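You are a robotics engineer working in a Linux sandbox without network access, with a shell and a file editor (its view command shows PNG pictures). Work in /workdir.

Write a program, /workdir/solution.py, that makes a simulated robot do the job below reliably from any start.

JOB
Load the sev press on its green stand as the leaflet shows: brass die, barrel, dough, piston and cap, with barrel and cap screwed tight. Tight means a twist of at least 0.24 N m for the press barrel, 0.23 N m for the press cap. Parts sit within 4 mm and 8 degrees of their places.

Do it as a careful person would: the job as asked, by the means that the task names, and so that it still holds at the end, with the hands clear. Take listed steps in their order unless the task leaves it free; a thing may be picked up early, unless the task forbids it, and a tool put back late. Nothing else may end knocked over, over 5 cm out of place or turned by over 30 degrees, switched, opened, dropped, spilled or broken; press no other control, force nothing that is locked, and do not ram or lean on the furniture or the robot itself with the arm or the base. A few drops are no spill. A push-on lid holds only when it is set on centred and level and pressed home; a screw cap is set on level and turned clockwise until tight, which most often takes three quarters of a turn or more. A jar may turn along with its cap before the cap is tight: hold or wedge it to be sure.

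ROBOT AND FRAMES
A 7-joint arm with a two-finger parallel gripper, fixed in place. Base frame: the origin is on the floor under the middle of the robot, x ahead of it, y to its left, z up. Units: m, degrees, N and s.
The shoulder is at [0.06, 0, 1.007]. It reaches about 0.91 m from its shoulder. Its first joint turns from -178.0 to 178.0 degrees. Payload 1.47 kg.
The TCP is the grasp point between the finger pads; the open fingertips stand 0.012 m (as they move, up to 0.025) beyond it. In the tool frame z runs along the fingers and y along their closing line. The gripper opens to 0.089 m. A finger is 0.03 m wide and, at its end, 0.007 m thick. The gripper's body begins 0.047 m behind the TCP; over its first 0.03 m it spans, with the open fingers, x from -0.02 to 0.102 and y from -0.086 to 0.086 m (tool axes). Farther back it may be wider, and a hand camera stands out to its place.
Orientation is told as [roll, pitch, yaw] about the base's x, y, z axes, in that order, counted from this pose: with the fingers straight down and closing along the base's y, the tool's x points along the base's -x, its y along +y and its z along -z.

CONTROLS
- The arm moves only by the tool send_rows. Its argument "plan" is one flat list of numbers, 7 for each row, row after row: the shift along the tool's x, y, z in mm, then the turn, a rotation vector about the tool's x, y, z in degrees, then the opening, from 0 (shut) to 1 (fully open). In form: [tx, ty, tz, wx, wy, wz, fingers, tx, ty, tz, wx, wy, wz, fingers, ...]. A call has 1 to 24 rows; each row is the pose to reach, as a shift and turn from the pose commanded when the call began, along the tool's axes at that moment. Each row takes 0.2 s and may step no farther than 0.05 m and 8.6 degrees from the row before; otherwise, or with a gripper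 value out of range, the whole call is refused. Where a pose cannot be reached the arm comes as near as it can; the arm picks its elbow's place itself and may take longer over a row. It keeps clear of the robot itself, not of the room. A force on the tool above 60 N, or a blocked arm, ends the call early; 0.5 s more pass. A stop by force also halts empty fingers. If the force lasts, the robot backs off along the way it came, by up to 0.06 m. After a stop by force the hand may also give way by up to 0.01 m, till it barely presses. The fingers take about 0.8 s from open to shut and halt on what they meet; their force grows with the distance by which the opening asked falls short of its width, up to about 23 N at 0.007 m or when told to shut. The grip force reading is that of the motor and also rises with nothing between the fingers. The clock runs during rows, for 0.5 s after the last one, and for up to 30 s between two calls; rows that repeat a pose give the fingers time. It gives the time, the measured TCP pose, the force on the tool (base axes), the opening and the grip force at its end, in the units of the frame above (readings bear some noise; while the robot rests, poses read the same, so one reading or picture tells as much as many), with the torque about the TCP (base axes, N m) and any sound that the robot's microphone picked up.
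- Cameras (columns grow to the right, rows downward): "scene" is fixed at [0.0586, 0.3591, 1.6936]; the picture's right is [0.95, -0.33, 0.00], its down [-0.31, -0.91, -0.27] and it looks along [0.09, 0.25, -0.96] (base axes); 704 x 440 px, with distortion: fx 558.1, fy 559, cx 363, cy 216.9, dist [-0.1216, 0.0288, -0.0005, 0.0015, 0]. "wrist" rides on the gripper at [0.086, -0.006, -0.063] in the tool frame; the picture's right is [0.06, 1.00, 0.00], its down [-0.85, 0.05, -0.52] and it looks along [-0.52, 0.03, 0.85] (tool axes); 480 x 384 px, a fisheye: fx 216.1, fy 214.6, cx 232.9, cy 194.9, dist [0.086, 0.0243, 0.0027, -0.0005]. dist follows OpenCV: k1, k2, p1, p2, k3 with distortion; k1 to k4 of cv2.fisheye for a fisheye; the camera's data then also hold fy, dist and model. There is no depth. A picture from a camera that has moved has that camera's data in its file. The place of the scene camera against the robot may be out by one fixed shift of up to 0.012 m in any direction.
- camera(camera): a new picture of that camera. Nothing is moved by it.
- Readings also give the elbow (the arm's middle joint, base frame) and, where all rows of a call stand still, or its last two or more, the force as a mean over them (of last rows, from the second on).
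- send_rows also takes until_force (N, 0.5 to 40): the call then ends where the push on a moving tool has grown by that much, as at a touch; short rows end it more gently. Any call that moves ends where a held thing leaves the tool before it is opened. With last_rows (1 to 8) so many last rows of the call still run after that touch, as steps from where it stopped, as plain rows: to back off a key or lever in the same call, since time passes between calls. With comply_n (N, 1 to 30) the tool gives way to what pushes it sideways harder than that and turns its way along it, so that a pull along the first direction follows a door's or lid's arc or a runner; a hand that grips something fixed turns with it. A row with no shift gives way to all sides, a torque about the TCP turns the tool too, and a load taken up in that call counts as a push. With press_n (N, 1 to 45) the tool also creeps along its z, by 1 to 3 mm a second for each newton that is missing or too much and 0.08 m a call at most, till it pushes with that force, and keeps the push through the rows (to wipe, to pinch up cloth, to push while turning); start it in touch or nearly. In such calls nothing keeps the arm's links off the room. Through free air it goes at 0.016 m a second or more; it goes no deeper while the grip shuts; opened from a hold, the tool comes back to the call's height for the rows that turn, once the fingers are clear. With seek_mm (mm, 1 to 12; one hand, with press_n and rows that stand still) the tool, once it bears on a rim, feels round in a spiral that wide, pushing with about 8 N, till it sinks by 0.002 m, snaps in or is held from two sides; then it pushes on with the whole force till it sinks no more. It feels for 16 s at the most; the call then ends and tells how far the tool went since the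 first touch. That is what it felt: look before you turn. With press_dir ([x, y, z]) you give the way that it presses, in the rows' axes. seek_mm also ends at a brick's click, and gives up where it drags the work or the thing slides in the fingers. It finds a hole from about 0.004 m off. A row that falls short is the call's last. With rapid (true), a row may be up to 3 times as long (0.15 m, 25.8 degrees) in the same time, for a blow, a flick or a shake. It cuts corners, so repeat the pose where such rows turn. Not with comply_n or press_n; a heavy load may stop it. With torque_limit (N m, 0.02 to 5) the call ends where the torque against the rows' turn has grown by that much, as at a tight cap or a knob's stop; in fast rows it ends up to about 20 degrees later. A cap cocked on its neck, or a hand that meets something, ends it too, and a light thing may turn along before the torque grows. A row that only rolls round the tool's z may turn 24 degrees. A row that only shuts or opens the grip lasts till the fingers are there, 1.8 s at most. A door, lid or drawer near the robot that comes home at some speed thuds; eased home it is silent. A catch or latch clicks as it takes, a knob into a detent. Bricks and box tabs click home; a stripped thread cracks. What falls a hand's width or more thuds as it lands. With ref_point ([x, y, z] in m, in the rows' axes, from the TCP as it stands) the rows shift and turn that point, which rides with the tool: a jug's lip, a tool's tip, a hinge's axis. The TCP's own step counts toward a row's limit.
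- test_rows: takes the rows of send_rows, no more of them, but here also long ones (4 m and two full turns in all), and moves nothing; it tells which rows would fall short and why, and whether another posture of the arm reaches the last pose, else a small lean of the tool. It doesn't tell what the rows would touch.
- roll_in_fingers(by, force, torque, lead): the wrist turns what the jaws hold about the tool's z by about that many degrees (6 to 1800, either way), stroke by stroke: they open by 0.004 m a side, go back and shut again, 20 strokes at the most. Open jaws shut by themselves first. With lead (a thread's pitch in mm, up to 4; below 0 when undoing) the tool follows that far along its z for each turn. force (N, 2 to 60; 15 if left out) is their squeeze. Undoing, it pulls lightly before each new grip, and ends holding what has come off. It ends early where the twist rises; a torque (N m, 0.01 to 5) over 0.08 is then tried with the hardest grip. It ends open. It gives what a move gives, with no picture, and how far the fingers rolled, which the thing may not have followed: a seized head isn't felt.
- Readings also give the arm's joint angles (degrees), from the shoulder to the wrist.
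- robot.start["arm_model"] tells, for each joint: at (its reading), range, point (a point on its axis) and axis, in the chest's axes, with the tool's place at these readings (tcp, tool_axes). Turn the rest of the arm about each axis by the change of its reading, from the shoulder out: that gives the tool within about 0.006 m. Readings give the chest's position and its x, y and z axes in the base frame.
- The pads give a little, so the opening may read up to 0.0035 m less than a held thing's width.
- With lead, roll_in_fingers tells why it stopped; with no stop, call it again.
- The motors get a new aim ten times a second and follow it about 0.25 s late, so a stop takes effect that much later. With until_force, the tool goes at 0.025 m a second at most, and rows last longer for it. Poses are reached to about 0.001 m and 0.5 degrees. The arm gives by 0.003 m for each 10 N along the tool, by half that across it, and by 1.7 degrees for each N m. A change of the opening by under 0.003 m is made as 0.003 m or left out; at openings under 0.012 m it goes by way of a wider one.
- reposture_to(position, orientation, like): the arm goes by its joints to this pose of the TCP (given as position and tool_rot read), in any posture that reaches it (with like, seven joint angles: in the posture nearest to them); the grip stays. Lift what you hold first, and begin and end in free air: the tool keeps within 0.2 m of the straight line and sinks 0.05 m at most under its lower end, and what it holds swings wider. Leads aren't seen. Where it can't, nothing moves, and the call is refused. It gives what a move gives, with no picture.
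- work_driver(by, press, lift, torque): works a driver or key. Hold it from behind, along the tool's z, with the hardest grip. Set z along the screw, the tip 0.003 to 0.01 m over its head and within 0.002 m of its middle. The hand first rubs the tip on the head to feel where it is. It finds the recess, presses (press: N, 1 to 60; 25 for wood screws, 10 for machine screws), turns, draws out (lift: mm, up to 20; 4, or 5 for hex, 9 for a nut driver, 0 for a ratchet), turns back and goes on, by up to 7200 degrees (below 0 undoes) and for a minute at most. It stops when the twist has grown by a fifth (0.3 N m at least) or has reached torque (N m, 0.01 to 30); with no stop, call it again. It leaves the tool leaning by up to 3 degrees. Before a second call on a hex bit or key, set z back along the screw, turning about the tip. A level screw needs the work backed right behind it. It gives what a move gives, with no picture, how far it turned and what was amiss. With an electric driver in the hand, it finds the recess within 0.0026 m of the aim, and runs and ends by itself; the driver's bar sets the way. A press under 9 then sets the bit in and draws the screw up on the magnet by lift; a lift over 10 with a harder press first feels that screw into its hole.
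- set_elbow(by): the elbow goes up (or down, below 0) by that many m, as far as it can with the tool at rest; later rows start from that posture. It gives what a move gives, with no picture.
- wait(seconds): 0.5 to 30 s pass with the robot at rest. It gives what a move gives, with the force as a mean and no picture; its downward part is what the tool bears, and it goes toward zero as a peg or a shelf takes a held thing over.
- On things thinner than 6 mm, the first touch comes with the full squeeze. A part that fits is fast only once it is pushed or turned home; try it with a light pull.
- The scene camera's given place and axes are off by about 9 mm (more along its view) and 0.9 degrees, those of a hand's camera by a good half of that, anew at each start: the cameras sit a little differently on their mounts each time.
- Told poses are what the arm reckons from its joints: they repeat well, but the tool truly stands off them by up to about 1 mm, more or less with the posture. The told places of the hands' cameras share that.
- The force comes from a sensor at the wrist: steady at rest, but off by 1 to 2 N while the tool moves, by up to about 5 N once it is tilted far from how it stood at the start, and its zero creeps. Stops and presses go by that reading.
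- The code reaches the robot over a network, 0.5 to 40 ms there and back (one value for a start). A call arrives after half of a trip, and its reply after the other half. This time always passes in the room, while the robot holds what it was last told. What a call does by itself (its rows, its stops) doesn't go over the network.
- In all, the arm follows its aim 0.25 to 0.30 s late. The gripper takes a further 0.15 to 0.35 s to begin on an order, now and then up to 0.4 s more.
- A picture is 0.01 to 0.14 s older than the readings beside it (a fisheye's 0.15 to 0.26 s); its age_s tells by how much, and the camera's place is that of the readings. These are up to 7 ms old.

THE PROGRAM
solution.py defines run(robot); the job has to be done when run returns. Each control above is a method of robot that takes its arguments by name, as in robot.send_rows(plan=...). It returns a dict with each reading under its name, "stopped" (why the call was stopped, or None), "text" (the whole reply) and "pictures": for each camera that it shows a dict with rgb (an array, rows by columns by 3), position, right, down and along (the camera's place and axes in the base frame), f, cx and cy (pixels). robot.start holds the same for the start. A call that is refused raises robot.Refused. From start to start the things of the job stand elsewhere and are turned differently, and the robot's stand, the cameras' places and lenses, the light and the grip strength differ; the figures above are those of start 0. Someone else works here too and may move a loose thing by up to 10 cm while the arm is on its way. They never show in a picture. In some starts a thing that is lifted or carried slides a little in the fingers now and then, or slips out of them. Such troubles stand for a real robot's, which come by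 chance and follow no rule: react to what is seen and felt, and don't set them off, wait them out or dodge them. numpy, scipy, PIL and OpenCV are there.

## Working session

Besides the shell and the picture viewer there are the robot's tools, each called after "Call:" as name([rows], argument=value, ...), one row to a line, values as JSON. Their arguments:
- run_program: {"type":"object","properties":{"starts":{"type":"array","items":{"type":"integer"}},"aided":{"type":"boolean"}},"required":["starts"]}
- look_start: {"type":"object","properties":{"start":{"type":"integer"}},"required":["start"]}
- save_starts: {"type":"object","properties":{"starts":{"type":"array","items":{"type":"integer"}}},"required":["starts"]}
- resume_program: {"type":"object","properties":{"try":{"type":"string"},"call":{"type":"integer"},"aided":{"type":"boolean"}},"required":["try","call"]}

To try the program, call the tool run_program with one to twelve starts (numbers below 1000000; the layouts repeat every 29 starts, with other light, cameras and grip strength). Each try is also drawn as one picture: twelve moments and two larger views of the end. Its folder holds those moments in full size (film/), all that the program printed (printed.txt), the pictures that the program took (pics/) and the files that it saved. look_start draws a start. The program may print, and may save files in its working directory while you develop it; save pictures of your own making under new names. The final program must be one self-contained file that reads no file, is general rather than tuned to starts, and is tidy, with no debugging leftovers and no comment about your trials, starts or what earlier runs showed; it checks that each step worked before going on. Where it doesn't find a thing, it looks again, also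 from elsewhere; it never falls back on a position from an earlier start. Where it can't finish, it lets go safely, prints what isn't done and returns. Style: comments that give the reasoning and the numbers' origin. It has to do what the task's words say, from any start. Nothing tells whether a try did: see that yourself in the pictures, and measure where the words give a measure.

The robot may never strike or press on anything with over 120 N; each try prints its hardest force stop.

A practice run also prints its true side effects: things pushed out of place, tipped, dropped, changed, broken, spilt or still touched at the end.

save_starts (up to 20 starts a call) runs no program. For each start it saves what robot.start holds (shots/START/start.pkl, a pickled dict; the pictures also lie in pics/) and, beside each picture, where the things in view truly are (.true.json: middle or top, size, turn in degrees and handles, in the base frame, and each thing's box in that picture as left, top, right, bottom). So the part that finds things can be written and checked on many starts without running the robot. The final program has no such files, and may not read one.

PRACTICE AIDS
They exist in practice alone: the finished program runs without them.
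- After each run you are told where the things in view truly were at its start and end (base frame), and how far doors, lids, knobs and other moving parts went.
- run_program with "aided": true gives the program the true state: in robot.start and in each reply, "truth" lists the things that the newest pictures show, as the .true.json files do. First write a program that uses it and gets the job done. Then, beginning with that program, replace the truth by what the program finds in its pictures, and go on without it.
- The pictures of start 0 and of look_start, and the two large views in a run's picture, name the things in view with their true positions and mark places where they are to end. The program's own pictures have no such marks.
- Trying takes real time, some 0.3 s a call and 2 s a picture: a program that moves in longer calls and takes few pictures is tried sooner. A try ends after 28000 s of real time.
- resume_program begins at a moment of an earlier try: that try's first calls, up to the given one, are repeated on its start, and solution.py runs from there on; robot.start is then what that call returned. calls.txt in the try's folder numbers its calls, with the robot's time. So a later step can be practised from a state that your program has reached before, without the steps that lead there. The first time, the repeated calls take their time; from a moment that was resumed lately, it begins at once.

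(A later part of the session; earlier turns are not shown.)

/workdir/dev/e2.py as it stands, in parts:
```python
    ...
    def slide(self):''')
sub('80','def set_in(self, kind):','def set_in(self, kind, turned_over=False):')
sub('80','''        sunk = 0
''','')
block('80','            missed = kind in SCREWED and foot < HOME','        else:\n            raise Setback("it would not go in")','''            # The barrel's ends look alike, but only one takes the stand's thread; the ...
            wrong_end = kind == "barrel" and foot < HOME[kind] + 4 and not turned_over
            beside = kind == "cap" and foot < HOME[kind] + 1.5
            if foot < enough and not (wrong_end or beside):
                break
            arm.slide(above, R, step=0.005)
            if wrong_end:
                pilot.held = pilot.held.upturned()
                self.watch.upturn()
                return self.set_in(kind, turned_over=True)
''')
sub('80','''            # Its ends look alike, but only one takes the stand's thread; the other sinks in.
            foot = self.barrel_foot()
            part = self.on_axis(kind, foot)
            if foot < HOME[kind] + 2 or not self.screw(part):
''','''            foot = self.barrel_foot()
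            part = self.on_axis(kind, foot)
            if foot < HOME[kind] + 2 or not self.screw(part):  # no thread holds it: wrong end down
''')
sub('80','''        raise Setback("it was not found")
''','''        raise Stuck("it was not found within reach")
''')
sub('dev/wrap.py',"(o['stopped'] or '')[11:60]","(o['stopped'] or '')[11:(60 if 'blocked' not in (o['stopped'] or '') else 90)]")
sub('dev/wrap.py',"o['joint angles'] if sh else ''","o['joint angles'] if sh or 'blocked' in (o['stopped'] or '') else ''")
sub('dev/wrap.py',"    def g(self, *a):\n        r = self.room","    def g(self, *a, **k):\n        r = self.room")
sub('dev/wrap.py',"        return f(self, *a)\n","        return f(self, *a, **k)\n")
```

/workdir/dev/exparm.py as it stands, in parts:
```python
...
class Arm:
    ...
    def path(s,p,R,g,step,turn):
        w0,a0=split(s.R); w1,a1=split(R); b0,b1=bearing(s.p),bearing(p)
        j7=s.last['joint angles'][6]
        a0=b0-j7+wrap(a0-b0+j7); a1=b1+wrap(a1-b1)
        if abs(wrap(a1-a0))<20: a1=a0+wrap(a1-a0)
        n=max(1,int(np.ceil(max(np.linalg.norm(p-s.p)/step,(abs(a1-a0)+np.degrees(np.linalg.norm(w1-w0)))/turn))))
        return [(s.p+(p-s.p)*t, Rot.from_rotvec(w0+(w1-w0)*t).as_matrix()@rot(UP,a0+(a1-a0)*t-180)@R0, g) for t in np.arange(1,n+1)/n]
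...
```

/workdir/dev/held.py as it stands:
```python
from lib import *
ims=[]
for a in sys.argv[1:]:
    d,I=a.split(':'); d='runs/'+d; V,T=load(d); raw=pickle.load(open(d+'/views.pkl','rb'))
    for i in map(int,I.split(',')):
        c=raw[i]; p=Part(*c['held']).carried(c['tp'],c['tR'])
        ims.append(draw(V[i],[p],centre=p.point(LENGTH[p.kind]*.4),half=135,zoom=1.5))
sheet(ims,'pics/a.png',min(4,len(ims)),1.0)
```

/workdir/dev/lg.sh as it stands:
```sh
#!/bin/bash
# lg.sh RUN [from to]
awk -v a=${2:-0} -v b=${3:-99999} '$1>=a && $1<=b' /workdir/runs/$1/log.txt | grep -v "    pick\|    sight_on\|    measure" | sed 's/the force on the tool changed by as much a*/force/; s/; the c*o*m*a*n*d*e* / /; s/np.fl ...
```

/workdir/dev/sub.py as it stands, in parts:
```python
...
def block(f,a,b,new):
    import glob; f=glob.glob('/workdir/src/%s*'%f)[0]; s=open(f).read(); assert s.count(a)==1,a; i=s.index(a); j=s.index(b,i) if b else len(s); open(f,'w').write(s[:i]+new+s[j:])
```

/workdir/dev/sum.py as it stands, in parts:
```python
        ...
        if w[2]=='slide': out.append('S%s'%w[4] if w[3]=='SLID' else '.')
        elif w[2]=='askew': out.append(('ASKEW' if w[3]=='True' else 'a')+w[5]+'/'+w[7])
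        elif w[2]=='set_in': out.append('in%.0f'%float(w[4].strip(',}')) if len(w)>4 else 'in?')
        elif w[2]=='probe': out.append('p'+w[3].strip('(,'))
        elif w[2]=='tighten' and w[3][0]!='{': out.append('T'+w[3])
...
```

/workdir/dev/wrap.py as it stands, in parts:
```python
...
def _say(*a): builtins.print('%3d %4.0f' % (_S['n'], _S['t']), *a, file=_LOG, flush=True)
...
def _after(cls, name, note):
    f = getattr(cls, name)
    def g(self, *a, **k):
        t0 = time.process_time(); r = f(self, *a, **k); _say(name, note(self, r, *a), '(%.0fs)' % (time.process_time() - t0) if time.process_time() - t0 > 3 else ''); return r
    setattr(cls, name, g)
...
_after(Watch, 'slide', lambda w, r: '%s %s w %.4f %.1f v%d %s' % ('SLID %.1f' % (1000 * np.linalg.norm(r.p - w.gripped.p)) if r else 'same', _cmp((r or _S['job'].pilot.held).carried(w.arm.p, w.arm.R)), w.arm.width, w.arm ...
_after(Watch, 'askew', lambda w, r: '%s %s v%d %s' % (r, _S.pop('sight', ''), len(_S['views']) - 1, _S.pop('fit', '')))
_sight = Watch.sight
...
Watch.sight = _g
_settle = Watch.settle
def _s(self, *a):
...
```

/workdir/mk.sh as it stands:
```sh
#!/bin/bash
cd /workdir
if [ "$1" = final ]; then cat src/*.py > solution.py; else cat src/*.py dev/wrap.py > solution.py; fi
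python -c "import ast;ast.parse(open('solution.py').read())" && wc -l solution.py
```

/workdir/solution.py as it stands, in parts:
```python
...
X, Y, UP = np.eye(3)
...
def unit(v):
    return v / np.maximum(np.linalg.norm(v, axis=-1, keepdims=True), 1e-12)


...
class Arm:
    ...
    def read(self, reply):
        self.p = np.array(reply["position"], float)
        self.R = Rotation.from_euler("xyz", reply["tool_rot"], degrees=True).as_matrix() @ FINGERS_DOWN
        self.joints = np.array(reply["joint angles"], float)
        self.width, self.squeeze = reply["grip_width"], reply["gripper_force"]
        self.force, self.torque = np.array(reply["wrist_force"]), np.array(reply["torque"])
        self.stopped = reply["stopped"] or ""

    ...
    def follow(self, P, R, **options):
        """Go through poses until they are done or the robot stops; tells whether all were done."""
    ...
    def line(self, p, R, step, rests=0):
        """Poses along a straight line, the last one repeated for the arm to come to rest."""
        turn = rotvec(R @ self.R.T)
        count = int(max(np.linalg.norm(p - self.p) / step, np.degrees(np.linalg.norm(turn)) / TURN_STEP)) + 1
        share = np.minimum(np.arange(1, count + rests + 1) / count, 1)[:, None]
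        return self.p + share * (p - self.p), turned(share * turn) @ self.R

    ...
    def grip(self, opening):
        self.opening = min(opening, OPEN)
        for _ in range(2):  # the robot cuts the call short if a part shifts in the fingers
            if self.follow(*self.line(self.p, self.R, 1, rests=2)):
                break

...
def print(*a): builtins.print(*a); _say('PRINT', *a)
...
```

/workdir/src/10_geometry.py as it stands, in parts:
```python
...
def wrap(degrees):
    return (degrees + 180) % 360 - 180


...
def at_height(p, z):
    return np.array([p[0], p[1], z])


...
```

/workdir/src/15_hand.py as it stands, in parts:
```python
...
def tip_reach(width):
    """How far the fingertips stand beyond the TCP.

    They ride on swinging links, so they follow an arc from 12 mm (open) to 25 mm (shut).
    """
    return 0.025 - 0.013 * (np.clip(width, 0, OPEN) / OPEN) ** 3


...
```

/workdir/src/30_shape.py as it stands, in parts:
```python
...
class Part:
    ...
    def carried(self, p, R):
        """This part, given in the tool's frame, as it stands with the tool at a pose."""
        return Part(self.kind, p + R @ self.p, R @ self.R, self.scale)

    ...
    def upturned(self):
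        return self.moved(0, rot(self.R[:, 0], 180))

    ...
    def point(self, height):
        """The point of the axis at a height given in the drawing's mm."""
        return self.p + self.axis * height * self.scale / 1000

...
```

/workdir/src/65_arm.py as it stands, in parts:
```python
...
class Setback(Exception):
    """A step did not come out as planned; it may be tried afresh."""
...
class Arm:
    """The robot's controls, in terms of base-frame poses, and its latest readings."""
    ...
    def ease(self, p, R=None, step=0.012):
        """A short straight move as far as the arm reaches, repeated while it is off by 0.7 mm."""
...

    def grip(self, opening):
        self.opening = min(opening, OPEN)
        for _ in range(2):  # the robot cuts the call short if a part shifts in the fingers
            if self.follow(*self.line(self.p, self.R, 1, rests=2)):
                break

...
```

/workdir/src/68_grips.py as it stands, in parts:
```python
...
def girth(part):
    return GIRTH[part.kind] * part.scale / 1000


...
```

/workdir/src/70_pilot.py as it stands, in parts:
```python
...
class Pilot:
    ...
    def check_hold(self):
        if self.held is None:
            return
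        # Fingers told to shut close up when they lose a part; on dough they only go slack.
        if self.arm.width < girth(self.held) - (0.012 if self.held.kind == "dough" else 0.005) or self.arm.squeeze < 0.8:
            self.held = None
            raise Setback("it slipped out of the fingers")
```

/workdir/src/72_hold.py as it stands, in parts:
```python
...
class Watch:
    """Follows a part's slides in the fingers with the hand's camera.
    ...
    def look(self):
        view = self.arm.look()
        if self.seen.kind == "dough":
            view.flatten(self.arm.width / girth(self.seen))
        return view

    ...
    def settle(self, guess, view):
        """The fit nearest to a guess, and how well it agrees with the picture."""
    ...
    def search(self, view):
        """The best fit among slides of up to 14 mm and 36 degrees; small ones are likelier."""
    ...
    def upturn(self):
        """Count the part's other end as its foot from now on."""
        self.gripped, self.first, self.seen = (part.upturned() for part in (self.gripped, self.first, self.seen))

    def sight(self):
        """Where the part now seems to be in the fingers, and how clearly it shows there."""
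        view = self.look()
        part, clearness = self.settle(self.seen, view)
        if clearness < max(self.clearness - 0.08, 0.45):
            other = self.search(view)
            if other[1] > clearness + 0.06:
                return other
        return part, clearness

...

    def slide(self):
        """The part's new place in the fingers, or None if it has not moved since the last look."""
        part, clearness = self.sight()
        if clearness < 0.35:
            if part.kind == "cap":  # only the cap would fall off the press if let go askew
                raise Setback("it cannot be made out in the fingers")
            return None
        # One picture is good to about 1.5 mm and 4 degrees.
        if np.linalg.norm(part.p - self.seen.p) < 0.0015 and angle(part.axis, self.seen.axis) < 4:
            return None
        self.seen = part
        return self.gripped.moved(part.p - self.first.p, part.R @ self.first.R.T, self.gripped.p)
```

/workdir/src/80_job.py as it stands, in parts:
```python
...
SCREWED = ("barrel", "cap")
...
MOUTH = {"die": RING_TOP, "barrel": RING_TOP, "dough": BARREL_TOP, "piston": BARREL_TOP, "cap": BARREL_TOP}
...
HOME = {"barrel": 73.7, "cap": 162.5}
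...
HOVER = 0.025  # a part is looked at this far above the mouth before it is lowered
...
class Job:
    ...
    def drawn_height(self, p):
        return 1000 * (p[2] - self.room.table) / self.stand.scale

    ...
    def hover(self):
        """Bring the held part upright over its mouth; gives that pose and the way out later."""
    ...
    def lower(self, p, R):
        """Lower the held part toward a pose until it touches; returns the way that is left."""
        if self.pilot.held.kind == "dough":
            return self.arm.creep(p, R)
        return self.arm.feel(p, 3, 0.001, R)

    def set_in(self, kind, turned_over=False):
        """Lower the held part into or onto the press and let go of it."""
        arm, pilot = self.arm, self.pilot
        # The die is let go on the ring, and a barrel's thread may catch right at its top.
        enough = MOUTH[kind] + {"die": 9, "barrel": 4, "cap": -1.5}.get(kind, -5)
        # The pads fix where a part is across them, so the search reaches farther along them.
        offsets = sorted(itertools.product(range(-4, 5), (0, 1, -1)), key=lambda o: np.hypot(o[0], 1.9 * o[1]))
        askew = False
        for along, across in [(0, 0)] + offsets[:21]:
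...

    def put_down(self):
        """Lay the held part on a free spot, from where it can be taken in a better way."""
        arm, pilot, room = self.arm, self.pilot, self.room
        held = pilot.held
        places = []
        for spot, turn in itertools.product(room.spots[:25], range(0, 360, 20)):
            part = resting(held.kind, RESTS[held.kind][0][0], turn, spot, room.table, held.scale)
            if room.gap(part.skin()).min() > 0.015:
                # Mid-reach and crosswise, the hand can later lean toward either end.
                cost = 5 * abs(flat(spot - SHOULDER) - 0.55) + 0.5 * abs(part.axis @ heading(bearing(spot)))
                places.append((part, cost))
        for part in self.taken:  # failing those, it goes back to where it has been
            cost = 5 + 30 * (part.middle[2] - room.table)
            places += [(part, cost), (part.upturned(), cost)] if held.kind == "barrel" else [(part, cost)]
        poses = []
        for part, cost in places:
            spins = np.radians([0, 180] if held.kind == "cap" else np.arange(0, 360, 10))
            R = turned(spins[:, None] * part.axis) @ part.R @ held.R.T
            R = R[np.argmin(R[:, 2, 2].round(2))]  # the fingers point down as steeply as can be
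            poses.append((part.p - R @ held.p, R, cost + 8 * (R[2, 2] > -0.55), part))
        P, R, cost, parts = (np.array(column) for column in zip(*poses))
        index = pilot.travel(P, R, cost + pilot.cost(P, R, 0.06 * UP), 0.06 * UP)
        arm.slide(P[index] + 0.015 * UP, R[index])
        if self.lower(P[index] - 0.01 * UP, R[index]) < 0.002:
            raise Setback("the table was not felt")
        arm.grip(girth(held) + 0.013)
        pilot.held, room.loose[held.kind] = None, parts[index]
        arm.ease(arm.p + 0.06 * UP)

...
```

Call:
run_program(starts=[49,50,51,52,53,54,55,56,57,58,59,60], aided=true)

```text
start 49: the program ran to its end; ended at 760 s after 444 calls; force stops 0; side effects: none; picture: runs/035_start49/film.png
truly, at the start (base frame, m): brass sev die middle [0.671, 0.337, 0.775], turned -132.0 degrees; gram flour dough middle [0.511, 0.078, 0.784], turned 139.0 degrees; press piston middle [0.698, 0.163, 0.768], turned 22.0 degrees; press barrel middle [0.628, -0.03, 0.778], turned -137.0 degrees; press cap middle [0.388, 0.209, 0.77], turned -25.0 degrees; dough saucer middle [0.385, -0.042, 0.756], turned 57.0 degrees
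truly, at the end (base frame, m): press barrel middle [0.583, 0.116, 0.872], turned 31.0 degrees; press cap middle [0.583, 0.116, 0.955], turned 123.0 degrees; dough saucer middle [0.385, -0.042, 0.756], turned 57.0 degrees; steel gathiya die middle [0.589, 0.286, 0.775], turned 34.0 degrees
truly, parts that move: teal mailer right inner wall turns from 90 (shut) to 0 (open) degrees: 0 at the start, 0 to 0 on the way, 0 at the end; teal mailer right wall top turns from 90 (shut) to 0 (open) degrees: 0 at the start, 0 to 0 on the way, 0 at the end; teal mailer right outer wall turns from 90 (shut) to 0 (open) degrees: -0 at the start, -0 to -0 on the way, -0 at the end; teal mailer right front ear turns from 90 (shut) to 0 (open) degrees: -0 at the start, -0 to -0 on the way, -0 at the end; teal mailer right back ear turns from 90 (shut) to 0 (open) degrees: 0 at the start, 0 to 0 on the way, 0 at the end; teal mailer right lid wing turns from 90 (shut) to 0 (open) degrees: 0 at the start, 0 to 0 on the way, 0 at the end; teal mailer front wall turns from 90 (shut) to 0 (open) degrees: 0 at the start, 0 to 0 on the way, 0 at the end
die: done
barrel: it slipped out of the fingers
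barrel: no clear way was found
barrel: done
dough: done
piston: done
cap: done

start 50: the program ran to its end; ended at 632 s after 365 calls; force stops 0; side effects: none; picture: runs/035_start50/film.png
truly, at the start (base frame, m): brass sev die middle [0.097, 0.607, 0.775], turned 42.0 degrees; gram flour dough middle [0.336, 0.366, 0.784], turned 66.0 degrees; press piston middle [0.285, 0.463, 0.767], turned -151.0 degrees; press barrel middle [0.419, 0.503, 0.777], turned 50.0 degrees; press cap middle [0.094, 0.485, 0.77], turned -58.0 degrees; steel gathiya die middle [0.027, 0.556, 0.775], turned 37.0 degrees; die rest middle [0.063, 0.584, 0.763], turned -53.0 degrees; dough saucer middle [0.208, 0.413, 0.756], turned 63.0 degrees
truly, at the end (base frame, m): press barrel middle [0.238, 0.567, 0.871], turned -179.0 degrees; press cap middle [0.238, 0.567, 0.954], turned 16.0 degrees; dough saucer middle [0.208, 0.413, 0.756], turned 63.0 degrees; steel gathiya die middle [0.027, 0.556, 0.775], turned 37.0 degrees; die rest middle [0.063, 0.584, 0.763], turned -53.0 degrees
truly, parts that move: teal mailer right inner wall turns from 90 (shut) to 0 (open) degrees: 0 at the start, 0 to 0 on the way, 0 at the end; teal mailer right wall top turns from 90 (shut) to 0 (open) degrees: 0 at the start, 0 to 0 on the way, 0 at the end; teal mailer right outer wall turns from 90 (shut) to 0 (open) degrees: -0 at the start, -0 to -0 on the way, -0 at the end; teal mailer right back ear turns from 90 (shut) to 0 (open) degrees: 0 at the start, 0 to 0 on the way, 0 at the end; teal mailer right front ear turns from 90 (shut) to 0 (open) degrees: -0 at the start, -0 to -0 on the way, -0 at the end; teal mailer right lid wing turns from 90 (shut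) to 0 (open) degrees: 0 at the start, 0 to 0 on the way, 0 at the end
die: done
barrel: it has been moved
barrel: done
dough: done
piston: done
cap: done

start 51: the program ran to its end; ended at 700 s after 387 calls; force stops 0; side effects: none; picture: runs/035_start51/film.png
truly, at the start (base frame, m): brass sev die middle [0.521, 0.288, 0.764], turned 4.0 degrees; gram flour dough middle [0.546, 0.225, 0.774], turned -40.0 degrees; press piston middle [0.51, -0.032, 0.756], turned -91.0 degrees; press barrel middle [0.597, 0.051, 0.767], turned -169.0 degrees; press cap middle [0.414, 0.118, 0.759], turned -9.0 degrees; dough saucer middle [0.383, -0.047, 0.745], turned 52.0 degrees
truly, at the end (base frame, m): press barrel middle [0.552, 0.134, 0.865], turned -133.0 degrees; press cap middle [0.552, 0.134, 0.952], turned -60.0 degrees; steel gathiya die middle [0.426, 0.312, 0.764], turned -16.0 degrees; dough saucer middle [0.383, -0.047, 0.745], turned 52.0 degrees; die rest middle [0.472, 0.299, 0.751], turned -106.0 degrees; leaflet middle [0.787, 0.192, 0.873], turned -91.0 degrees
truly, parts that move: teal mailer right inner wall turns from 90 (shut) to 0 (open) degrees: 0 at the start, 0 to 0 on the way, 0 at the end; teal mailer right front ear turns from 90 (shut) to 0 (open) degrees: -0 at the start, -0 to -0 on the way, -0 at the end; teal mailer right wall top turns from 90 (shut) to 0 (open) degrees: 0 at the start, 0 to 0 on the way, 0 at the end; teal mailer right outer wall turns from 90 (shut) to 0 (open) degrees: -0 at the start, -0 to -0 on the way, -0 at the end; teal mailer right back ear turns from 90 (shut) to 0 (open) degrees: 0 at the start, 0 to 0 on the way, 0 at the end; teal mailer front wall turns from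 90 (shut) to 0 (open) degrees: 0 at the start, 0 to 0 on the way, 0 at the end; teal mailer right lid wing turns from 90 (shut) to 0 (open) degrees: 0 at the start, 0 to 0 on the way, 0 at the end
die: done
barrel: no clear way was found
barrel: done
dough: done
piston: done
cap: done

start 52: the program ran to its end; ended at 671 s after 378 calls; force stops 0; side effects: none; picture: runs/035_start52/film.png
truly, at the start (base frame, m): brass sev die middle [0.238, 0.679, 0.76], turned -148.0 degrees; gram flour dough middle [0.237, 0.461, 0.773], turned 52.0 degrees; press piston middle [0.3, 0.553, 0.754], turned 81.0 degrees; press barrel middle [0.302, 0.385, 0.766], turned 57.0 degrees; press cap middle [0.146, 0.49, 0.758], turned 88.0 degrees; dough saucer middle [0.392, 0.304, 0.742], turned 72.0 degrees
truly, at the end (base frame, m): press barrel middle [0.399, 0.548, 0.871], turned 159.0 degrees; press cap middle [0.399, 0.548, 0.963], turned 76.0 degrees; dough saucer middle [0.392, 0.304, 0.742], turned 72.0 degrees; steel gathiya die middle [0.188, 0.599, 0.76], turned 56.0 degrees
truly, parts that move: teal mailer right inner wall turns from 90 (shut) to 0 (open) degrees: 0 at the start, 0 to 0 on the way, 0 at the end; teal mailer right front ear turns from 90 (shut) to 0 (open) degrees: -0 at the start, -0 to -0 on the way, -0 at the end; teal mailer right wall top turns from 90 (shut) to 0 (open) degrees: 0 at the start, 0 to 0 on the way, 0 at the end; teal mailer right outer wall turns from 90 (shut) to 0 (open) degrees: -0 at the start, -0 to -0 on the way, -0 at the end; teal mailer right back ear turns from 90 (shut) to 0 (open) degrees: 0 at the start, 0 to 0 on the way, 0 at the end; teal mailer front wall turns from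 90 (shut) to 0 (open) degrees: 0 at the start, 0 to 0 on the way, 0 at the end
die: done
barrel: done
dough: done
piston: done
cap: done

start 53: the program ran to its end; ended at 753 s after 442 calls; force stops 0; side effects: none; picture: runs/035_start53/film.png
truly, at the start (base frame, m): 
truly, at the end (base frame, m): 
truly, parts that move: teal mailer right lid wing turns from 90 (shut) to 0 (open) degrees: 0 at the start, 0 to 0 on the way, 0 at the end; teal mailer right inner wall turns from 90 (shut) to 0 (open) degrees: 0 at the start, 0 to 0 on the way, 0 at the end
die: done
barrel: it slipped out of the fingers
barrel: done
dough: done
piston: done
cap: done

start 54: the program ran to its end; ended at 635 s after 363 calls; force stops 0; side effects: none; picture: runs/035_start54/film.png
truly, at the start (base frame, m): brass sev die middle [0.248, 0.645, 0.777], turned 44.0 degrees; gram flour dough middle [0.329, 0.212, 0.785], turned -137.0 degrees; press piston middle [0.434, 0.401, 0.768], turned 141.0 degrees; press barrel middle [0.281, 0.538, 0.778], turned 76.0 degrees; press cap middle [0.214, 0.419, 0.771], turned 141.0 degrees; dough saucer middle [0.395, 0.319, 0.757], turned 41.0 degrees
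truly, at the end (base frame, m): press barrel middle [0.36, 0.501, 0.871], turned -42.0 degrees; press cap middle [0.36, 0.501, 0.953], turned 168.0 degrees; dough saucer middle [0.395, 0.319, 0.757], turned 41.0 degrees; steel gathiya die middle [0.193, 0.566, 0.777], turned 53.0 degrees; die rest middle [0.221, 0.603, 0.764], turned -37.0 degrees
truly, parts that move: teal mailer right lid wing turns from 90 (shut) to 0 (open) degrees: 0 at the start, 0 to 0 on the way, 0 at the end; teal mailer right inner wall turns from 90 (shut) to 0 (open) degrees: 0 at the start, 0 to 0 on the way, 0 at the end; teal mailer right back ear turns from 90 (shut) to 0 (open) degrees: 0 at the start, 0 to 0 on the way, 0 at the end; teal mailer right wall top turns from 90 (shut) to 0 (open) degrees: 0 at the start, 0 to 0 on the way, 0 at the end; teal mailer right outer wall turns from 90 (shut) to 0 (open) degrees: -0 at the start, -0 to -0 on the way, -0 at the end; teal mailer tuck flap turns from 90 (shut) to 0 (open) degrees: -0 at the start, -0 to -0 on the way, -0 at the end; teal mailer lid turns from 90 (shut) to 0 (open) degrees: -0 at the start, -0 to -0 on the way, -0 at the end
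die: done
barrel: done
dough: done
piston: done
cap: done

start 55: the program ran to its end; ended at 704 s after 409 calls; force stops 0; side effects: none; picture: runs/035_start55/film.png
truly, at the start (base frame, m): brass sev die middle [0.3, 0.482, 0.764], turned 59.0 degrees; gram flour dough middle [0.507, 0.244, 0.776], turned 56.0 degrees; press piston middle [0.25, 0.614, 0.758], turned 21.0 degrees; press barrel middle [0.296, 0.349, 0.769], turned -56.0 degrees; press cap middle [0.456, 0.487, 0.763], turned -101.0 degrees; steel gathiya die middle [0.228, 0.43, 0.764], turned 36.0 degrees; die rest middle [0.266, 0.458, 0.752], turned -54.0 degrees; dough saucer middle [0.414, 0.195, 0.746], turned 2.0 degrees; leaflet middle [0.606, 0.636, 0.875], turned -49.0 degrees; peanut chikki bar middle [0.16, 0.675, 0.751], turned -72.0 degrees
truly, at the end (base frame, m): press barrel middle [0.418, 0.401, 0.87], turned -132.0 degrees; press cap middle [0.418, 0.401, 0.958], turned -22.0 degrees; dough saucer middle [0.414, 0.195, 0.746], turned 2.0 degrees; steel gathiya die middle [0.228, 0.43, 0.764], turned 36.0 degrees; die rest middle [0.266, 0.458, 0.752], turned -54.0 degrees
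truly, parts that move: teal mailer right inner wall turns from 90 (shut) to 0 (open) degrees: 0 at the start, 0 to 0 on the way, 0 at the end; teal mailer right front ear turns from 90 (shut) to 0 (open) degrees: -0 at the start, -0 to -0 on the way, -0 at the end; teal mailer right wall top turns from 90 (shut) to 0 (open) degrees: 0 at the start, 0 to 0 on the way, 0 at the end; teal mailer right outer wall turns from 90 (shut) to 0 (open) degrees: -0 at the start, -0 to -0 on the way, -0 at the end; teal mailer front wall turns from 90 (shut) to 0 (open) degrees: 0 at the start, 0 to 0 on the way, 0 at the end; teal mailer right back ear turns from 90 (shut) to 0 (open) degrees: 0 at the start, 0 to 0 on the way, 0 at the end
die: it slipped out of the fingers
die: done
barrel: done
dough: done
piston: it has been moved
piston: done
cap: done

start 56: the program ran to its end; ended at 627 s after 350 calls; force stops 0; side effects: none; picture: runs/035_start56/film.png
truly, at the start (base frame, m): brass sev die middle [0.296, 0.627, 0.765], turned 40.0 degrees; gram flour dough middle [0.388, 0.254, 0.775], turned -74.0 degrees; press piston middle [0.492, 0.422, 0.757], turned 8.0 degrees; press barrel middle [0.314, 0.435, 0.768], turned -68.0 degrees; press cap middle [0.178, 0.437, 0.76], turned -142.0 degrees; steel gathiya die middle [0.209, 0.575, 0.765], turned 30.0 degrees; dough saucer middle [0.423, 0.361, 0.746], turned 91.0 degrees; die rest middle [0.25, 0.599, 0.752], turned -60.0 degrees
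truly, at the end (base frame, m): press barrel middle [0.363, 0.523, 0.868], turned -13.0 degrees; press cap middle [0.363, 0.523, 0.955], turned 61.0 degrees; dough saucer middle [0.423, 0.361, 0.746], turned 91.0 degrees; steel gathiya die middle [0.209, 0.575, 0.765], turned 30.0 degrees; die rest middle [0.25, 0.599, 0.752], turned -60.0 degrees
truly, parts that move: teal mailer right front ear turns from 90 (shut) to 0 (open) degrees: -0 at the start, -0 to -0 on the way, -0 at the end; teal mailer right inner wall turns from 90 (shut) to 0 (open) degrees: 0 at the start, 0 to 0 on the way, 0 at the end; teal mailer right wall top turns from 90 (shut) to 0 (open) degrees: 0 at the start, 0 to 0 on the way, 0 at the end; teal mailer right outer wall turns from 90 (shut) to 0 (open) degrees: -0 at the start, -0 to -0 on the way, -0 at the end; teal mailer front wall turns from 90 (shut) to 0 (open) degrees: 0 at the start, 0 to 0 on the way, 0 at the end
die: done
barrel: done
dough: done
piston: done
cap: done

start 57: the program ran to its end; ended at 778 s after 435 calls; force stops 0; side effects: none; picture: runs/035_start57/film.png
truly, at the start (base frame, m): brass sev die middle [0.039, 0.708, 0.768], turned 74.0 degrees; gram flour dough middle [0.14, 0.574, 0.779], turned -120.0 degrees; press piston middle [0.415, 0.57, 0.762], turned 101.0 degrees; press barrel middle [0.13, 0.661, 0.772], turned 124.0 degrees; press cap middle [0.067, 0.535, 0.765], turned -142.0 degrees; steel gathiya die middle [-0.007, 0.625, 0.768], turned 63.0 degrees; die rest middle [0.014, 0.665, 0.757], turned -27.0 degrees
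truly, at the end (base frame, m): press barrel middle [0.224, 0.65, 0.866], turned -123.0 degrees; press cap middle [0.224, 0.65, 0.948], turned 142.0 degrees; dough saucer middle [0.202, 0.508, 0.751], turned 25.0 degrees; steel gathiya die middle [-0.007, 0.625, 0.768], turned 63.0 degrees
truly, parts that move: teal mailer right inner wall turns from 90 (shut) to 0 (open) degrees: 0 at the start, 0 to 0 on the way, 0 at the end; teal mailer right wall top turns from 90 (shut) to 0 (open) degrees: 0 at the start, 0 to 0 on the way, 0 at the end; teal mailer right outer wall turns from 90 (shut) to 0 (open) degrees: -0 at the start, -0 to -0 on the way, -0 at the end; teal mailer right back ear turns from 90 (shut) to 0 (open) degrees: 0 at the start, 0 to 0 on the way, 0 at the end; teal mailer right lid wing turns from 90 (shut) to 0 (open) degrees: 0 at the start, 0 to 0 on the way, 0 at the end; teal mailer right front ear turns from 90 (shut) to 0 (open) degrees: -0 at the start, -0 to -0 on the way, -0 at the end
die: done
barrel: no clear way was found
barrel: done
dough: the fingers missed it
dough: done
piston: done
cap: done

start 58: the program ran to its end; ended at 747 s after 409 calls; force stops 0; side effects: none; picture: runs/035_start58/film.png
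truly, at the start (base frame, m): brass sev die middle [0.12, 0.636, 0.767], turned 32.0 degrees; gram flour dough middle [0.119, 0.51, 0.781], turned -71.0 degrees; press piston middle [0.039, 0.764, 0.762], turned 93.0 degrees; press barrel middle [0.344, 0.493, 0.773], turned -114.0 degrees; press cap middle [-0.01, 0.473, 0.755], turned 132.0 degrees; dough saucer middle [0.185, 0.372, 0.749], turned 72.0 degrees; steel gathiya die middle [0.061, 0.568, 0.767], turned 47.0 degrees; die rest middle [0.092, 0.602, 0.755], turned -43.0 degrees
truly, at the end (base frame, m): press barrel middle [0.231, 0.561, 0.879], turned -170.0 degrees; press cap middle [0.231, 0.561, 0.972], turned 147.0 degrees; dough saucer middle [0.185, 0.372, 0.749], turned 72.0 degrees; steel gathiya die middle [0.061, 0.568, 0.767], turned 47.0 degrees; die rest middle [0.092, 0.602, 0.755], turned -43.0 degrees
truly, parts that move: teal mailer right inner wall turns from 90 (shut) to 0 (open) degrees: 0 at the start, 0 to 0 on the way, 0 at the end; teal mailer right front ear turns from 90 (shut) to 0 (open) degrees: -0 at the start, -0 to -0 on the way, -0 at the end; teal mailer right wall top turns from 90 (shut) to 0 (open) degrees: 0 at the start, 0 to 0 on the way, 0 at the end; teal mailer right outer wall turns from 90 (shut) to 0 (open) degrees: -0 at the start, -0 to -0 on the way, -0 at the end; teal mailer right back ear turns from 90 (shut) to 0 (open) degrees: 0 at the start, 0 to 0 on the way, 0 at the end; teal mailer front wall turns from 90 (shut) to 0 (open) degrees: 0 at the start, 0 to 0 on the way, 0 at the end; teal mailer right lid wing turns from 90 (shut) to 0 (open) degrees: 0 at the start, 0 to 0 on the way, 0 at the end
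die: done
barrel: done
dough: done
piston: the fingers missed it
piston: done
cap: done

start 59: the program ran to its end; ended at 600 s after 346 calls; force stops 0; side effects: none; picture: runs/035_start59/film.png
truly, at the start (base frame, m): brass sev die middle [0.337, 0.567, 0.769], turned -140.0 degrees; gram flour dough middle [0.175, 0.622, 0.78], turned 167.0 degrees; press piston middle [0.37, 0.411, 0.762], turned -169.0 degrees; press barrel middle [0.553, 0.373, 0.773], turned -84.0 degrees; press cap middle [0.476, 0.435, 0.765], turned -148.0 degrees; steel gathiya die middle [0.267, 0.499, 0.769], turned 44.0 degrees; die rest middle [0.3, 0.532, 0.756], turned -46.0 degrees
truly, at the end (base frame, m): press barrel middle [0.432, 0.536, 0.872], turned -99.0 degrees; press cap middle [0.432, 0.536, 0.959], turned -71.0 degrees; steel gathiya die middle [0.267, 0.499, 0.769], turned 44.0 degrees; dough saucer middle [0.43, 0.317, 0.75], turned 74.0 degrees; die rest middle [0.3, 0.532, 0.756], turned -46.0 degrees
truly, parts that move: teal mailer right lid wing turns from 90 (shut) to 0 (open) degrees: 0 at the start, 0 to 0 on the way, 0 at the end; teal mailer right inner wall turns from 90 (shut) to 0 (open) degrees: 0 at the start, 0 to 0 on the way, 0 at the end; teal mailer right wall top turns from 90 (shut) to 0 (open) degrees: 0 at the start, 0 to 0 on the way, 0 at the end; teal mailer right back ear turns from 90 (shut) to 0 (open) degrees: 0 at the start, 0 to 0 on the way, 0 at the end; teal mailer right outer wall turns from 90 (shut) to 0 (open) degrees: -0 at the start, -0 to -0 on the way, -0 at the end; teal mailer right front ear turns from 90 (shut) to 0 (open) degrees: -0 at the start, -0 to -0 on the way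, -0 at the end; teal mailer lid turns from 90 (shut) to 0 (open) degrees: -0 at the start, -0 to -0 on the way, -0 at the end
die: done
barrel: done
dough: done
piston: done
cap: done

start 60: the program ran to its end; ended at 649 s after 365 calls; force stops 0; side effects: none; picture: runs/035_start60/film.png
truly, at the start (base frame, m): brass sev die middle [0.328, 0.593, 0.775], turned 170.0 degrees; gram flour dough middle [0.227, 0.385, 0.783], turned 159.0 degrees; press piston middle [0.289, 0.407, 0.767], turned 65.0 degrees; press barrel middle [0.53, 0.486, 0.777], turned 51.0 degrees; press cap middle [0.473, 0.389, 0.77], turned -155.0 degrees; dough saucer middle [0.363, 0.257, 0.757], turned 20.0 degrees; steel gathiya die middle [0.238, 0.609, 0.775], turned -10.0 degrees; die rest middle [0.282, 0.601, 0.763], turned -100.0 degrees
truly, at the end (base frame, m): press barrel middle [0.404, 0.504, 0.867], turned 97.0 degrees; press cap middle [0.404, 0.504, 0.947], turned 141.0 degrees; dough saucer middle [0.363, 0.257, 0.757], turned 20.0 degrees; steel gathiya die middle [0.238, 0.609, 0.775], turned -10.0 degrees; die rest middle [0.282, 0.601, 0.763], turned -100.0 degrees
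truly, parts that move: teal mailer right inner wall turns from 90 (shut) to 0 (open) degrees: 0 at the start, 0 to 0 on the way, 0 at the end; teal mailer right wall top turns from 90 (shut) to 0 (open) degrees: 0 at the start, 0 to 0 on the way, 0 at the end; teal mailer right lid wing turns from 90 (shut) to 0 (open) degrees: 0 at the start, 0 to 0 on the way, 0 at the end; teal mailer right back ear turns from 90 (shut) to 0 (open) degrees: 0 at the start, 0 to 0 on the way, 0 at the end; teal mailer right outer wall turns from 90 (shut) to 0 (open) degrees: -0 at the start, -0 to -0 on the way, -0 at the end
die: done
barrel: done
dough: done
piston: done
cap: done
```

```bash
cd /workdir && python dev/sum.py 035
```

```text
035_start49 p81.9 . in84 p73.6 | [it slipped out@97] see- . a0.7/0.6 [no clear way@146] PUT S3.3 . a0.7/0.9 in80 see79.4 p178.8 T0.51 601° p173.5 | sq3.4 . in128 p138.6 | S2.8 . in158 p170.1 | . a0.8/0.5 in169 see168.1 T0.41 580° see162.9 | cpu65
035_start50 p81.9 . in84 p73.8 | [it has been@88] . a2.2/0.4 in79 see78.4 p179.2 T0.48 595° p174.2 | sq3.6 . in127 p139.2 | . in161 p170.8 | . a0.8/0.8 in169 see168.7 T0.41 572° see162.9 | cpu46
035_start51 p81.6 . in84 p74.0 | . a1.9/2.3 [no clear way@105] PUT . a0.9/0.7 in81 see81.1 p180.8 T0.5 778° p174.2 | sq3.6 . in127 p139.7 | . in159 p170.5 | S1.6 . a0.5/1.3 in172 see168.7 T0.6 755° see162.8 | cpu45
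035_start52 p81.1 . in84 p74.1 | . a0.6/0.4 in82 see81.6 p180.9 T0.44 736° p174.7 | sq3.6 . in127 p140.1 | S5.4 . . in158 p171.0 | S5.7 . a0.8/0.7 . a1.0/0.8 . a1.8/1.3 in171 see170.1 T0.42 713° see163.9 | cpu46
035_start53 p81.6 . in84 p73.7 | S4.9 . a0.6/0.9 thud in84 see- [it slipped out@144] see- S4.4 . a1.0/1.2 in82 see79.9 p179.5 T0.56 664° p174.1 | sq3.6 S2.3 . in125 p139.7 | . in160 p170.9 | . a1.0/1.2 in169 see168.4 T0.42 640° see163.1 | cpu63
035_start54 p82.0 . in84 p73.8 | . a0.9/0.3 in81 see79.4 p179.8 T0.43 684° p174.0 | sq3.6 . in128 p139.8 | . in160 p170.4 | . a0.5/1.2 . a0.7/0.9 in169 see168.4 T0.52 658° see163.2 | cpu38
035_start55 p82.3 [it slipped out@55] pNone . in84 p73.7 | S2.6 . a1.7/0.4 in81 see79.0 p178.7 T0.43 616° p173.6 | sq4.1 . in127 p139.7 | [it has been@262] . in159 p170.5 | . a0.7/0.4 in168 see166.8 T0.4 589° see162.7 | cpu58
035_start56 p81.5 . in85 p73.7 | . a0.3/0.3 in82 see81.4 p181.6 T0.81 881° p174.1 | sq3.0 . in127 p139.9 | . in159 p171.0 | . a0.6/1.2 in170 see170.0 T0.42 855° see163.4 | cpu38
035_start57 p82.0 . in87 p74.0 | . a1.0/0.7 [no clear way@109] PUT . a0.2/0.1 in82 see80.3 p181.2 T0.68 796° p174.3 | sq0.0 [the fingers missed@231] sq2.2 . in131 p140.0 | . in160 p171.2 | . a0.9/0.5 in170 see169.2 T0.4 774° see163.4 | cpu51
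035_start58 p81.7 . in83 p73.8 | . a0.9/0.6 . a1.9/0.1 in81 in75 see80.9 p180.1 T0.42 762° p173.8 | sq3.5 . in127 p139.3 | [the fingers missed@252] . in162 p170.2 | . a0.8/0.1 . a0.7/0.4 in169 see169.3 T0.41 736° see163.3 | cpu51
035_start59 p81.1 . in84 p73.9 | . a0.6/0.3 in80 see80.9 p179.3 T0.73 654° p174.0 | sq3.4 . in126 p139.5 | . in160 p171.1 | S3.0 S1.1 . a2.1/1.7 in170 see167.8 T0.42 628° see162.4 | cpu40
035_start60 p82.0 . in85 p73.8 | . a1.7/1.3 in81 see80.8 p180.6 T0.63 787° p173.9 | sq3.2 . in129 p139.4 | . in161 p169.9 | . a1.5/2.0 . a1.5/1.6 S1.7 . a0.7/0.0 in170 see169.5 T0.5 767° see162.6 | cpu42
```

```bash
cd /workdir && W=200 dev/lg.sh 035_start53 82 150; python dev/held.py 035_start53:19,20,21
```

```text
 90 147 pick w 0.0533 27.4 v18 0.66 0.67 
 94 154 slide SLID 4.9 barrel [0.358 0.503 0.9 ] tilt 2 w 0.0533 27.5 v19 0.63 
 97 156 slide same barrel [0.36 0.502 0.899] tilt 0 w 0.0533 27.6 v20 0.72 
101 162 stop row 10: force [0.3584, 0.504, 0.8742] F [-0.5, -0.8, -2.9] Tz 0.16 w 0.0533 28.0 
102 164 stop row 4: force [0.3583, 0.504, 0.8742] F [-0.2, -0.8, -2.5] Tz 0.16 w 0.0533 27.4 
103 164 askew False d 0.6 a 0.9 v21 0.72 
104 165 stop [0.3583, 0.504, 0.8743] F [-0.4, -1.0, -3.3] Tz 0.17 w 0.0725 0.1 {'heard': 'thud'} 
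105 169 set_in {'foot': 83.635, 'along': 0, 'across': 0}
112 180 sight_on_press None v23 
127 192 take_stock steel die [0.145 0.526 0.758] 2; dough [0.344 0.587 0.772] 0; piston [0.492 0.342 0.756] 2; cap [0.232 0.407 0.756] 106; barrel [0.458 0.407 0.766] 89 spots 8 (10s)
133 209 locate barrel [0.457 0.408 0.766] tilt 90 sup 0.89 v30 (10s)
133 209 choose_grip cost 0.28 slant 90 lean 0 cam 1.00 open 0.066 
142 226 stop row 10: the held thing left the tool [0.4602, 0.4101, 0.8156] F [-0.9, -0.8, 14.0] Tz 0.02 w 0.0 21.5 
144 229 PRINT barrel: it slipped out of the fingers
```

View /workdir/pics/a.png

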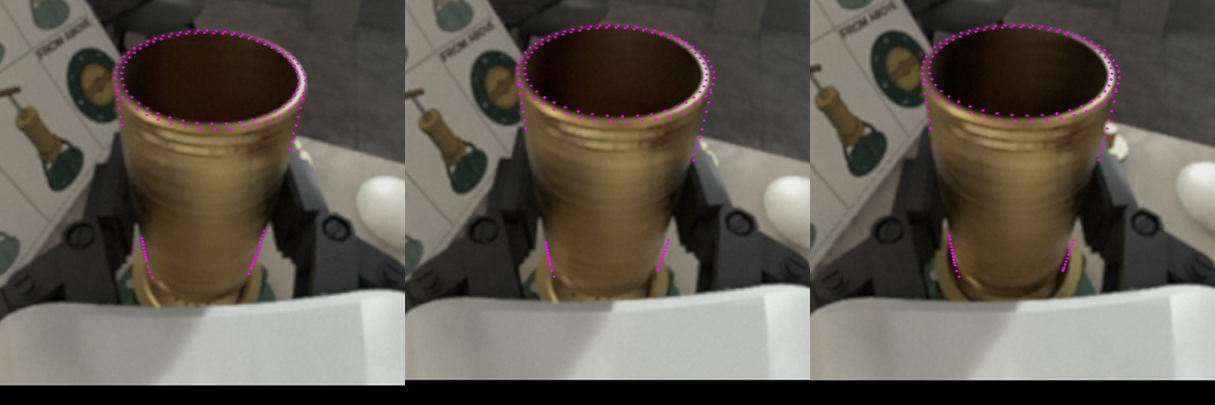

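```bash
cd /workdir && grep -n "askew" runs/035_start53/log.txt; cat > dev/exp_side.py <<'E'

def run(robot):
    class A(Arm):
        def __init__(s, r): s.robot = r; s.read(r.start); s.opening = 0; s.wary = False
    a = A(robot); a.grip(0); p0 = a.p.copy(); R = a.R.copy(); F0 = a.force.copy(); f = open('exp.txt', 'w')
    u = unit(np.cross(R[:, 1], UP)); u *= np.sign(u @ R[:, 2]); v = R[:, 1]
    for name, w in (('u', u), ('v', v)):
        for d in (1, -1, 2, -2, 3, -3, 0):
            a.follow(*a.line(p0 + w * d / 1000, R, 0.002, rests=3))
            print(name, d, '%.1f F %.1f %.1f %.1f' % (1000 * (a.p - p0) @ w, (a.force - F0) @ u, (a.force - F0) @ v, (a.force - F0)[2]), file=f, flush=True)
    a.grip(0.073); robot.wait(seconds=2)
E
cat src/*.py dev/exp_side.py > solution.py
```

```text
25:103  164 askew False d 0.6 a 0.9 v21  0.72 
46:197  306 askew False d 1.0 a 1.2 v46  0.75 
91:379  631 askew False d 1.0 a 1.2 v65  0.69 
```

Call:
resume_program(try="035_start53", call=102, aided=true)

```text
start 53: the program ran to its end; ended at 192 s after 17 calls; force stops 0; side effects: none; picture: runs/036_start53/film.png
truly, at the start (base frame, m): 
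truly, at the end (base frame, m): 
truly, parts that move: teal mailer right lid wing turns from 90 (shut) to 0 (open) degrees: 0 at the start, 0 to 0 on the way, 0 at the end; teal mailer right inner wall turns from 90 (shut) to 0 (open) degrees: 0 at the start, 0 to 0 on the way, 0 at the end
```

Call:
resume_program(try="035_start53", call=196, aided=true)

```text
start 53: the program ran to its end; ended at 336 s after 17 calls; force stops 0; side effects: none; picture: runs/037_start53/film.png
truly, at the start (base frame, m): 
truly, at the end (base frame, m): 
truly, parts that move: teal mailer right lid wing turns from 90 (shut) to 0 (open) degrees: 0 at the start, 0 to 0 on the way, 0 at the end; teal mailer right inner wall turns from 90 (shut) to 0 (open) degrees: 0 at the start, 0 to 0 on the way, 0 at the end
```

Call:
resume_program(try="035_start53", call=378, aided=true)

```text
start 53: the program ran to its end; ended at 656 s after 17 calls; force stops 0; side effects: none; picture: runs/038_start53/film.png
truly, at the start (base frame, m): 
truly, at the end (base frame, m):
```

```bash
cd /workdir && for d in runs/03[678]*; do echo $d; paste -sd'|' $d/exp.txt; done; ls runs/036_start53/film; python - <<'E'
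import cv2,glob,numpy as np
ims=[cv2.imread(sorted(glob.glob('/workdir/runs/03%d_start53/film/*'%k))[-1]) for k in (6,7,8)]
print(ims[0].shape); cv2.imwrite('/workdir/pics/a.png',np.hstack([cv2.resize(i,None,fx=.7,fy=.7) for i in ims]))
E
```

```text
runs/036_start53
u 1 -0.0 F -2.5 0.9 0.7|u -1 0.4 F 0.2 0.3 -0.2|u 2 2.0 F 0.1 -0.0 0.0|u -2 -4.6 F -2.8 1.1 -0.9|u 3 -4.6 F -13.0 4.4 -3.0|u -3 -4.5 F -14.4 5.8 -3.4|u 0 11.8 F -0.1 -0.1 -2.1|v 1 0.7 F -0.1 0.1 -1.9|v -1 -0.9 F 0.0 -0.0 -1.9|v 2 1.5 F 0.1 0.2 -1.9|v -2 -0.9 F -0.1 0.1 -1.8|v 3 2.0 F -0.2 0.0 -1.8|v -3 -2.7 F -0.3 0.1 -1.9|v 0 0.1 F -0.1 0.0 -1.8
runs/037_start53
u 1 0.5 F 0.3 0.0 -0.1|u -1 -0.3 F 0.3 0.2 -0.1|u 2 1.6 F 0.2 0.1 -0.2|u -2 -1.9 F 0.0 -0.2 -0.2|u 3 2.8 F -0.1 0.0 -0.3|u -3 -2.6 F 0.1 0.2 -0.2|u 0 -0.2 F 0.1 -0.1 0.1|v 1 0.9 F 0.2 0.0 -0.1|v -1 -0.5 F 0.2 -0.0 -0.2|v 2 1.0 F 0.2 0.1 0.0|v -2 -1.0 F 0.1 0.3 -0.2|v 3 2.4 F 0.2 0.1 -0.2|v -3 -2.9 F 0.0 0.4 0.0|v 0 0.1 F 0.1 0.1 -0.2
runs/038_start53
u 1 0.0 F 0.3 -0.1 0.0|u -1 0.0 F 0.4 -0.1 0.2|u 2 1.1 F 0.3 -0.2 -0.1|u -2 -0.1 F 0.5 -0.3 0.1|u 3 2.4 F 0.2 0.0 0.0|u -3 -0.6 F 0.5 -0.1 0.2|u 0 -0.7 F 0.4 -0.1 0.1|v 1 0.6 F 0.4 -0.1 -0.2|v -1 -0.5 F 0.4 -0.3 -0.2|v 2 0.6 F 0.4 -0.0 0.0|v -2 -2.0 F 0.6 -0.2 0.2|v 3 1.6 F 0.3 -0.2 0.2|v -3 -3.4 F 0.5 -0.3 0.3|v 0 0.3 F 0.3 -0.4 0.0
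00_0s.png
01_12s.png
02_29s.png
03_47s.png
04_75s.png
05_86s.png
06_99s.png
07_111s.png
08_125s.png
09_152s.png
10_173s.png
11_192s.png
(400, 640, 3)
```

View /workdir/pics/a.png

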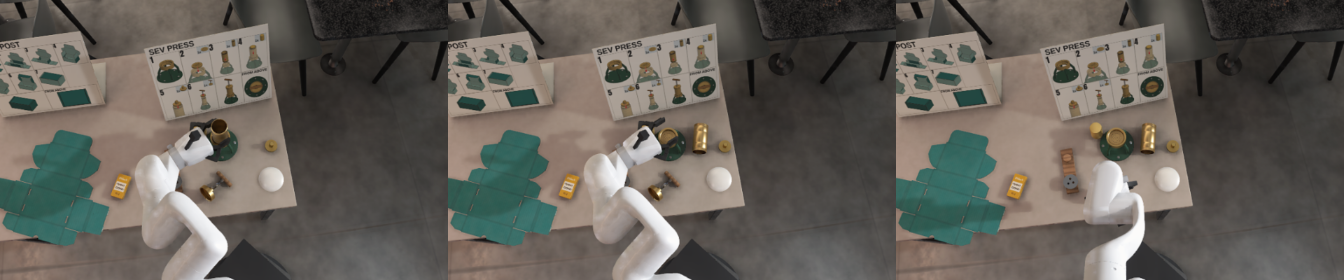

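```bash
cd /workdir && rm -rf bak/src4 && cp -r src bak/src4 && cp dev/wrap.py bak/wrap4.py && python - <<'E'
import sys; sys.path.insert(0,'dev'); from sub import *
block('72','    def sight(self):','        if clearness < 0.35:','''    def slide(self):
        """The part's new place in the fingers, or None if it has not moved since the last look."""
        view = self.look()
        part, clearness = self.settle(self.seen, view)
        if clearness < max(self.clearness - 0.08, 0.45):
            other = self.search(view)
            if other[1] > clearness + 0.06:
                part, clearness = other
''')
sub('65','''    def grip(self, opening):''','''    def play(self, way):
        """Aim 5 mm to either side along a direction and back; gives how far the tool swung.

        Holding something fixed, the arm gives instead, with about 6 N.
        """
        ends = []
        for step in (0.005, -0.01, 0.01, -0.005):
            self.follow(*self.line(self.p + step * way, self.R, 0.002, rests=2))
            ends.append(self.p @ way)
        return ends[2] - ends[1]

    def grip(self, opening):''')
block('80','    def set_in(self','    def put_down','''    def set_in(self, kind):
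        """Lower the held part into or onto the press and let go of it."""
        arm, pilot = self.arm, self.pilot
        # The pads fix where a part is across them, so the search reaches farther along them.
        offsets = sorted(itertools.product(range(-4, 5), (0, 1, -1)), key=lambda o: np.hypot(o[0], 1.9 * o[1]))
        for along, across in [(0, 0)] + offsets[:7 if kind in SCREWED else 21]:
            above, R, way_out = self.hover()
            above = above + 0.0015 * (along * np.cross(R[:, 1], UP) + across * R[:, 1])
            arm.slide(above - (HOVER - 0.008) * UP, R)
            if self.catch_thread(above, R) if kind in SCREWED else self.enter(above, R):
                break
            arm.slide(above, R, step=0.005)
        else:
            raise Setback("it would not go in")
        arm.grip(girth(pilot.held) + (0.02 if kind in SCREWED else 0.012))
        pilot.held = None
        arm.ease(arm.p + way_out if kind in SCREWED else at_height(arm.p, above[2]), R, step=0.008)

    def held_foot(self):
        self.pilot.check_hold()
        return self.drawn_height(self.pilot.held.carried(self.arm.p, self.arm.R).p)

    def enter(self, above, R):
        """Lower the die, dough or piston; whether it got far enough to drop home from there."""
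        kind = self.pilot.held.kind
        # Open fingers would wedge in the mouth, so their lowest corner stops over it.
        corner = above[2] + tip_reach(self.arm.width) * R[2, 2] - 0.0155 * abs(R[2, 0])
        stop = self.stand.point(MOUTH[kind] + (3 if kind == "dough" else 1))[2]
        self.lower(above - (corner - stop) * UP, R)
        return self.held_foot() < MOUTH[kind] + (9 if kind == "die" else -5)

    def catch_thread(self, above, R):
        """Set the barrel or cap on and shift it to and fro; whether its thread then holds it."""
        kind = self.pilot.held.kind
        self.lower(above - (HOVER + 0.011) * UP, R)
        foot = self.held_foot()
        if foot < MOUTH[kind] + 6 and self.arm.play(np.cross(R[:, 1], UP)) < 0.003:
            return True
        # The barrel's ends look alike, but only one takes the stand's thread; the other sinks in.
        if kind == "barrel" and self.held_foot() < HOME[kind] + 4:
            self.pilot.held = self.pilot.held.upturned()
            self.watch.upturn()
        return False

''')
s=open('dev/wrap.py').read(); i=s.index("_after(Watch, 'askew'"); j=s.index("_settle = Watch.settle")
s=s[:i]+'''_after(Job, 'held_foot', lambda j, r: round(float(r), 1))
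_play = Arm.play
def _p(a, way):
    f, p0, F0, L = a.follow, a.p, a.force, []
    def g(*x, **k): r = f(*x, **k); L.append('%.1f/%.1fN' % (1000 * (a.p - p0) @ way, (a.force - F0) @ way)); return r
    a.follow = g
    try: r = _play(a, way)
    finally: del a.follow
    _say('play %.1f' % (1000 * r), *L, 'dz %.1f' % (1000 * (a.p - p0)[2])); return r
Arm.play = _p
'''+s[j:]; open('dev/wrap.py','w').write(s)
s=open('dev/sum.py').read(); i=s.index("        elif w[2]=='askew'"); j=s.index("        elif w[2]=='probe'")
s=s[:i]+"        elif w[2]=='play': out.append('pl'+w[3])\n        elif w[2]=='held_foot': out.append('in%.0f'%float(w[3]))\n"+s[j:]; open('dev/sum.py','w').write(s)
E
./mk.sh
```

```text
1821 solution.py
```

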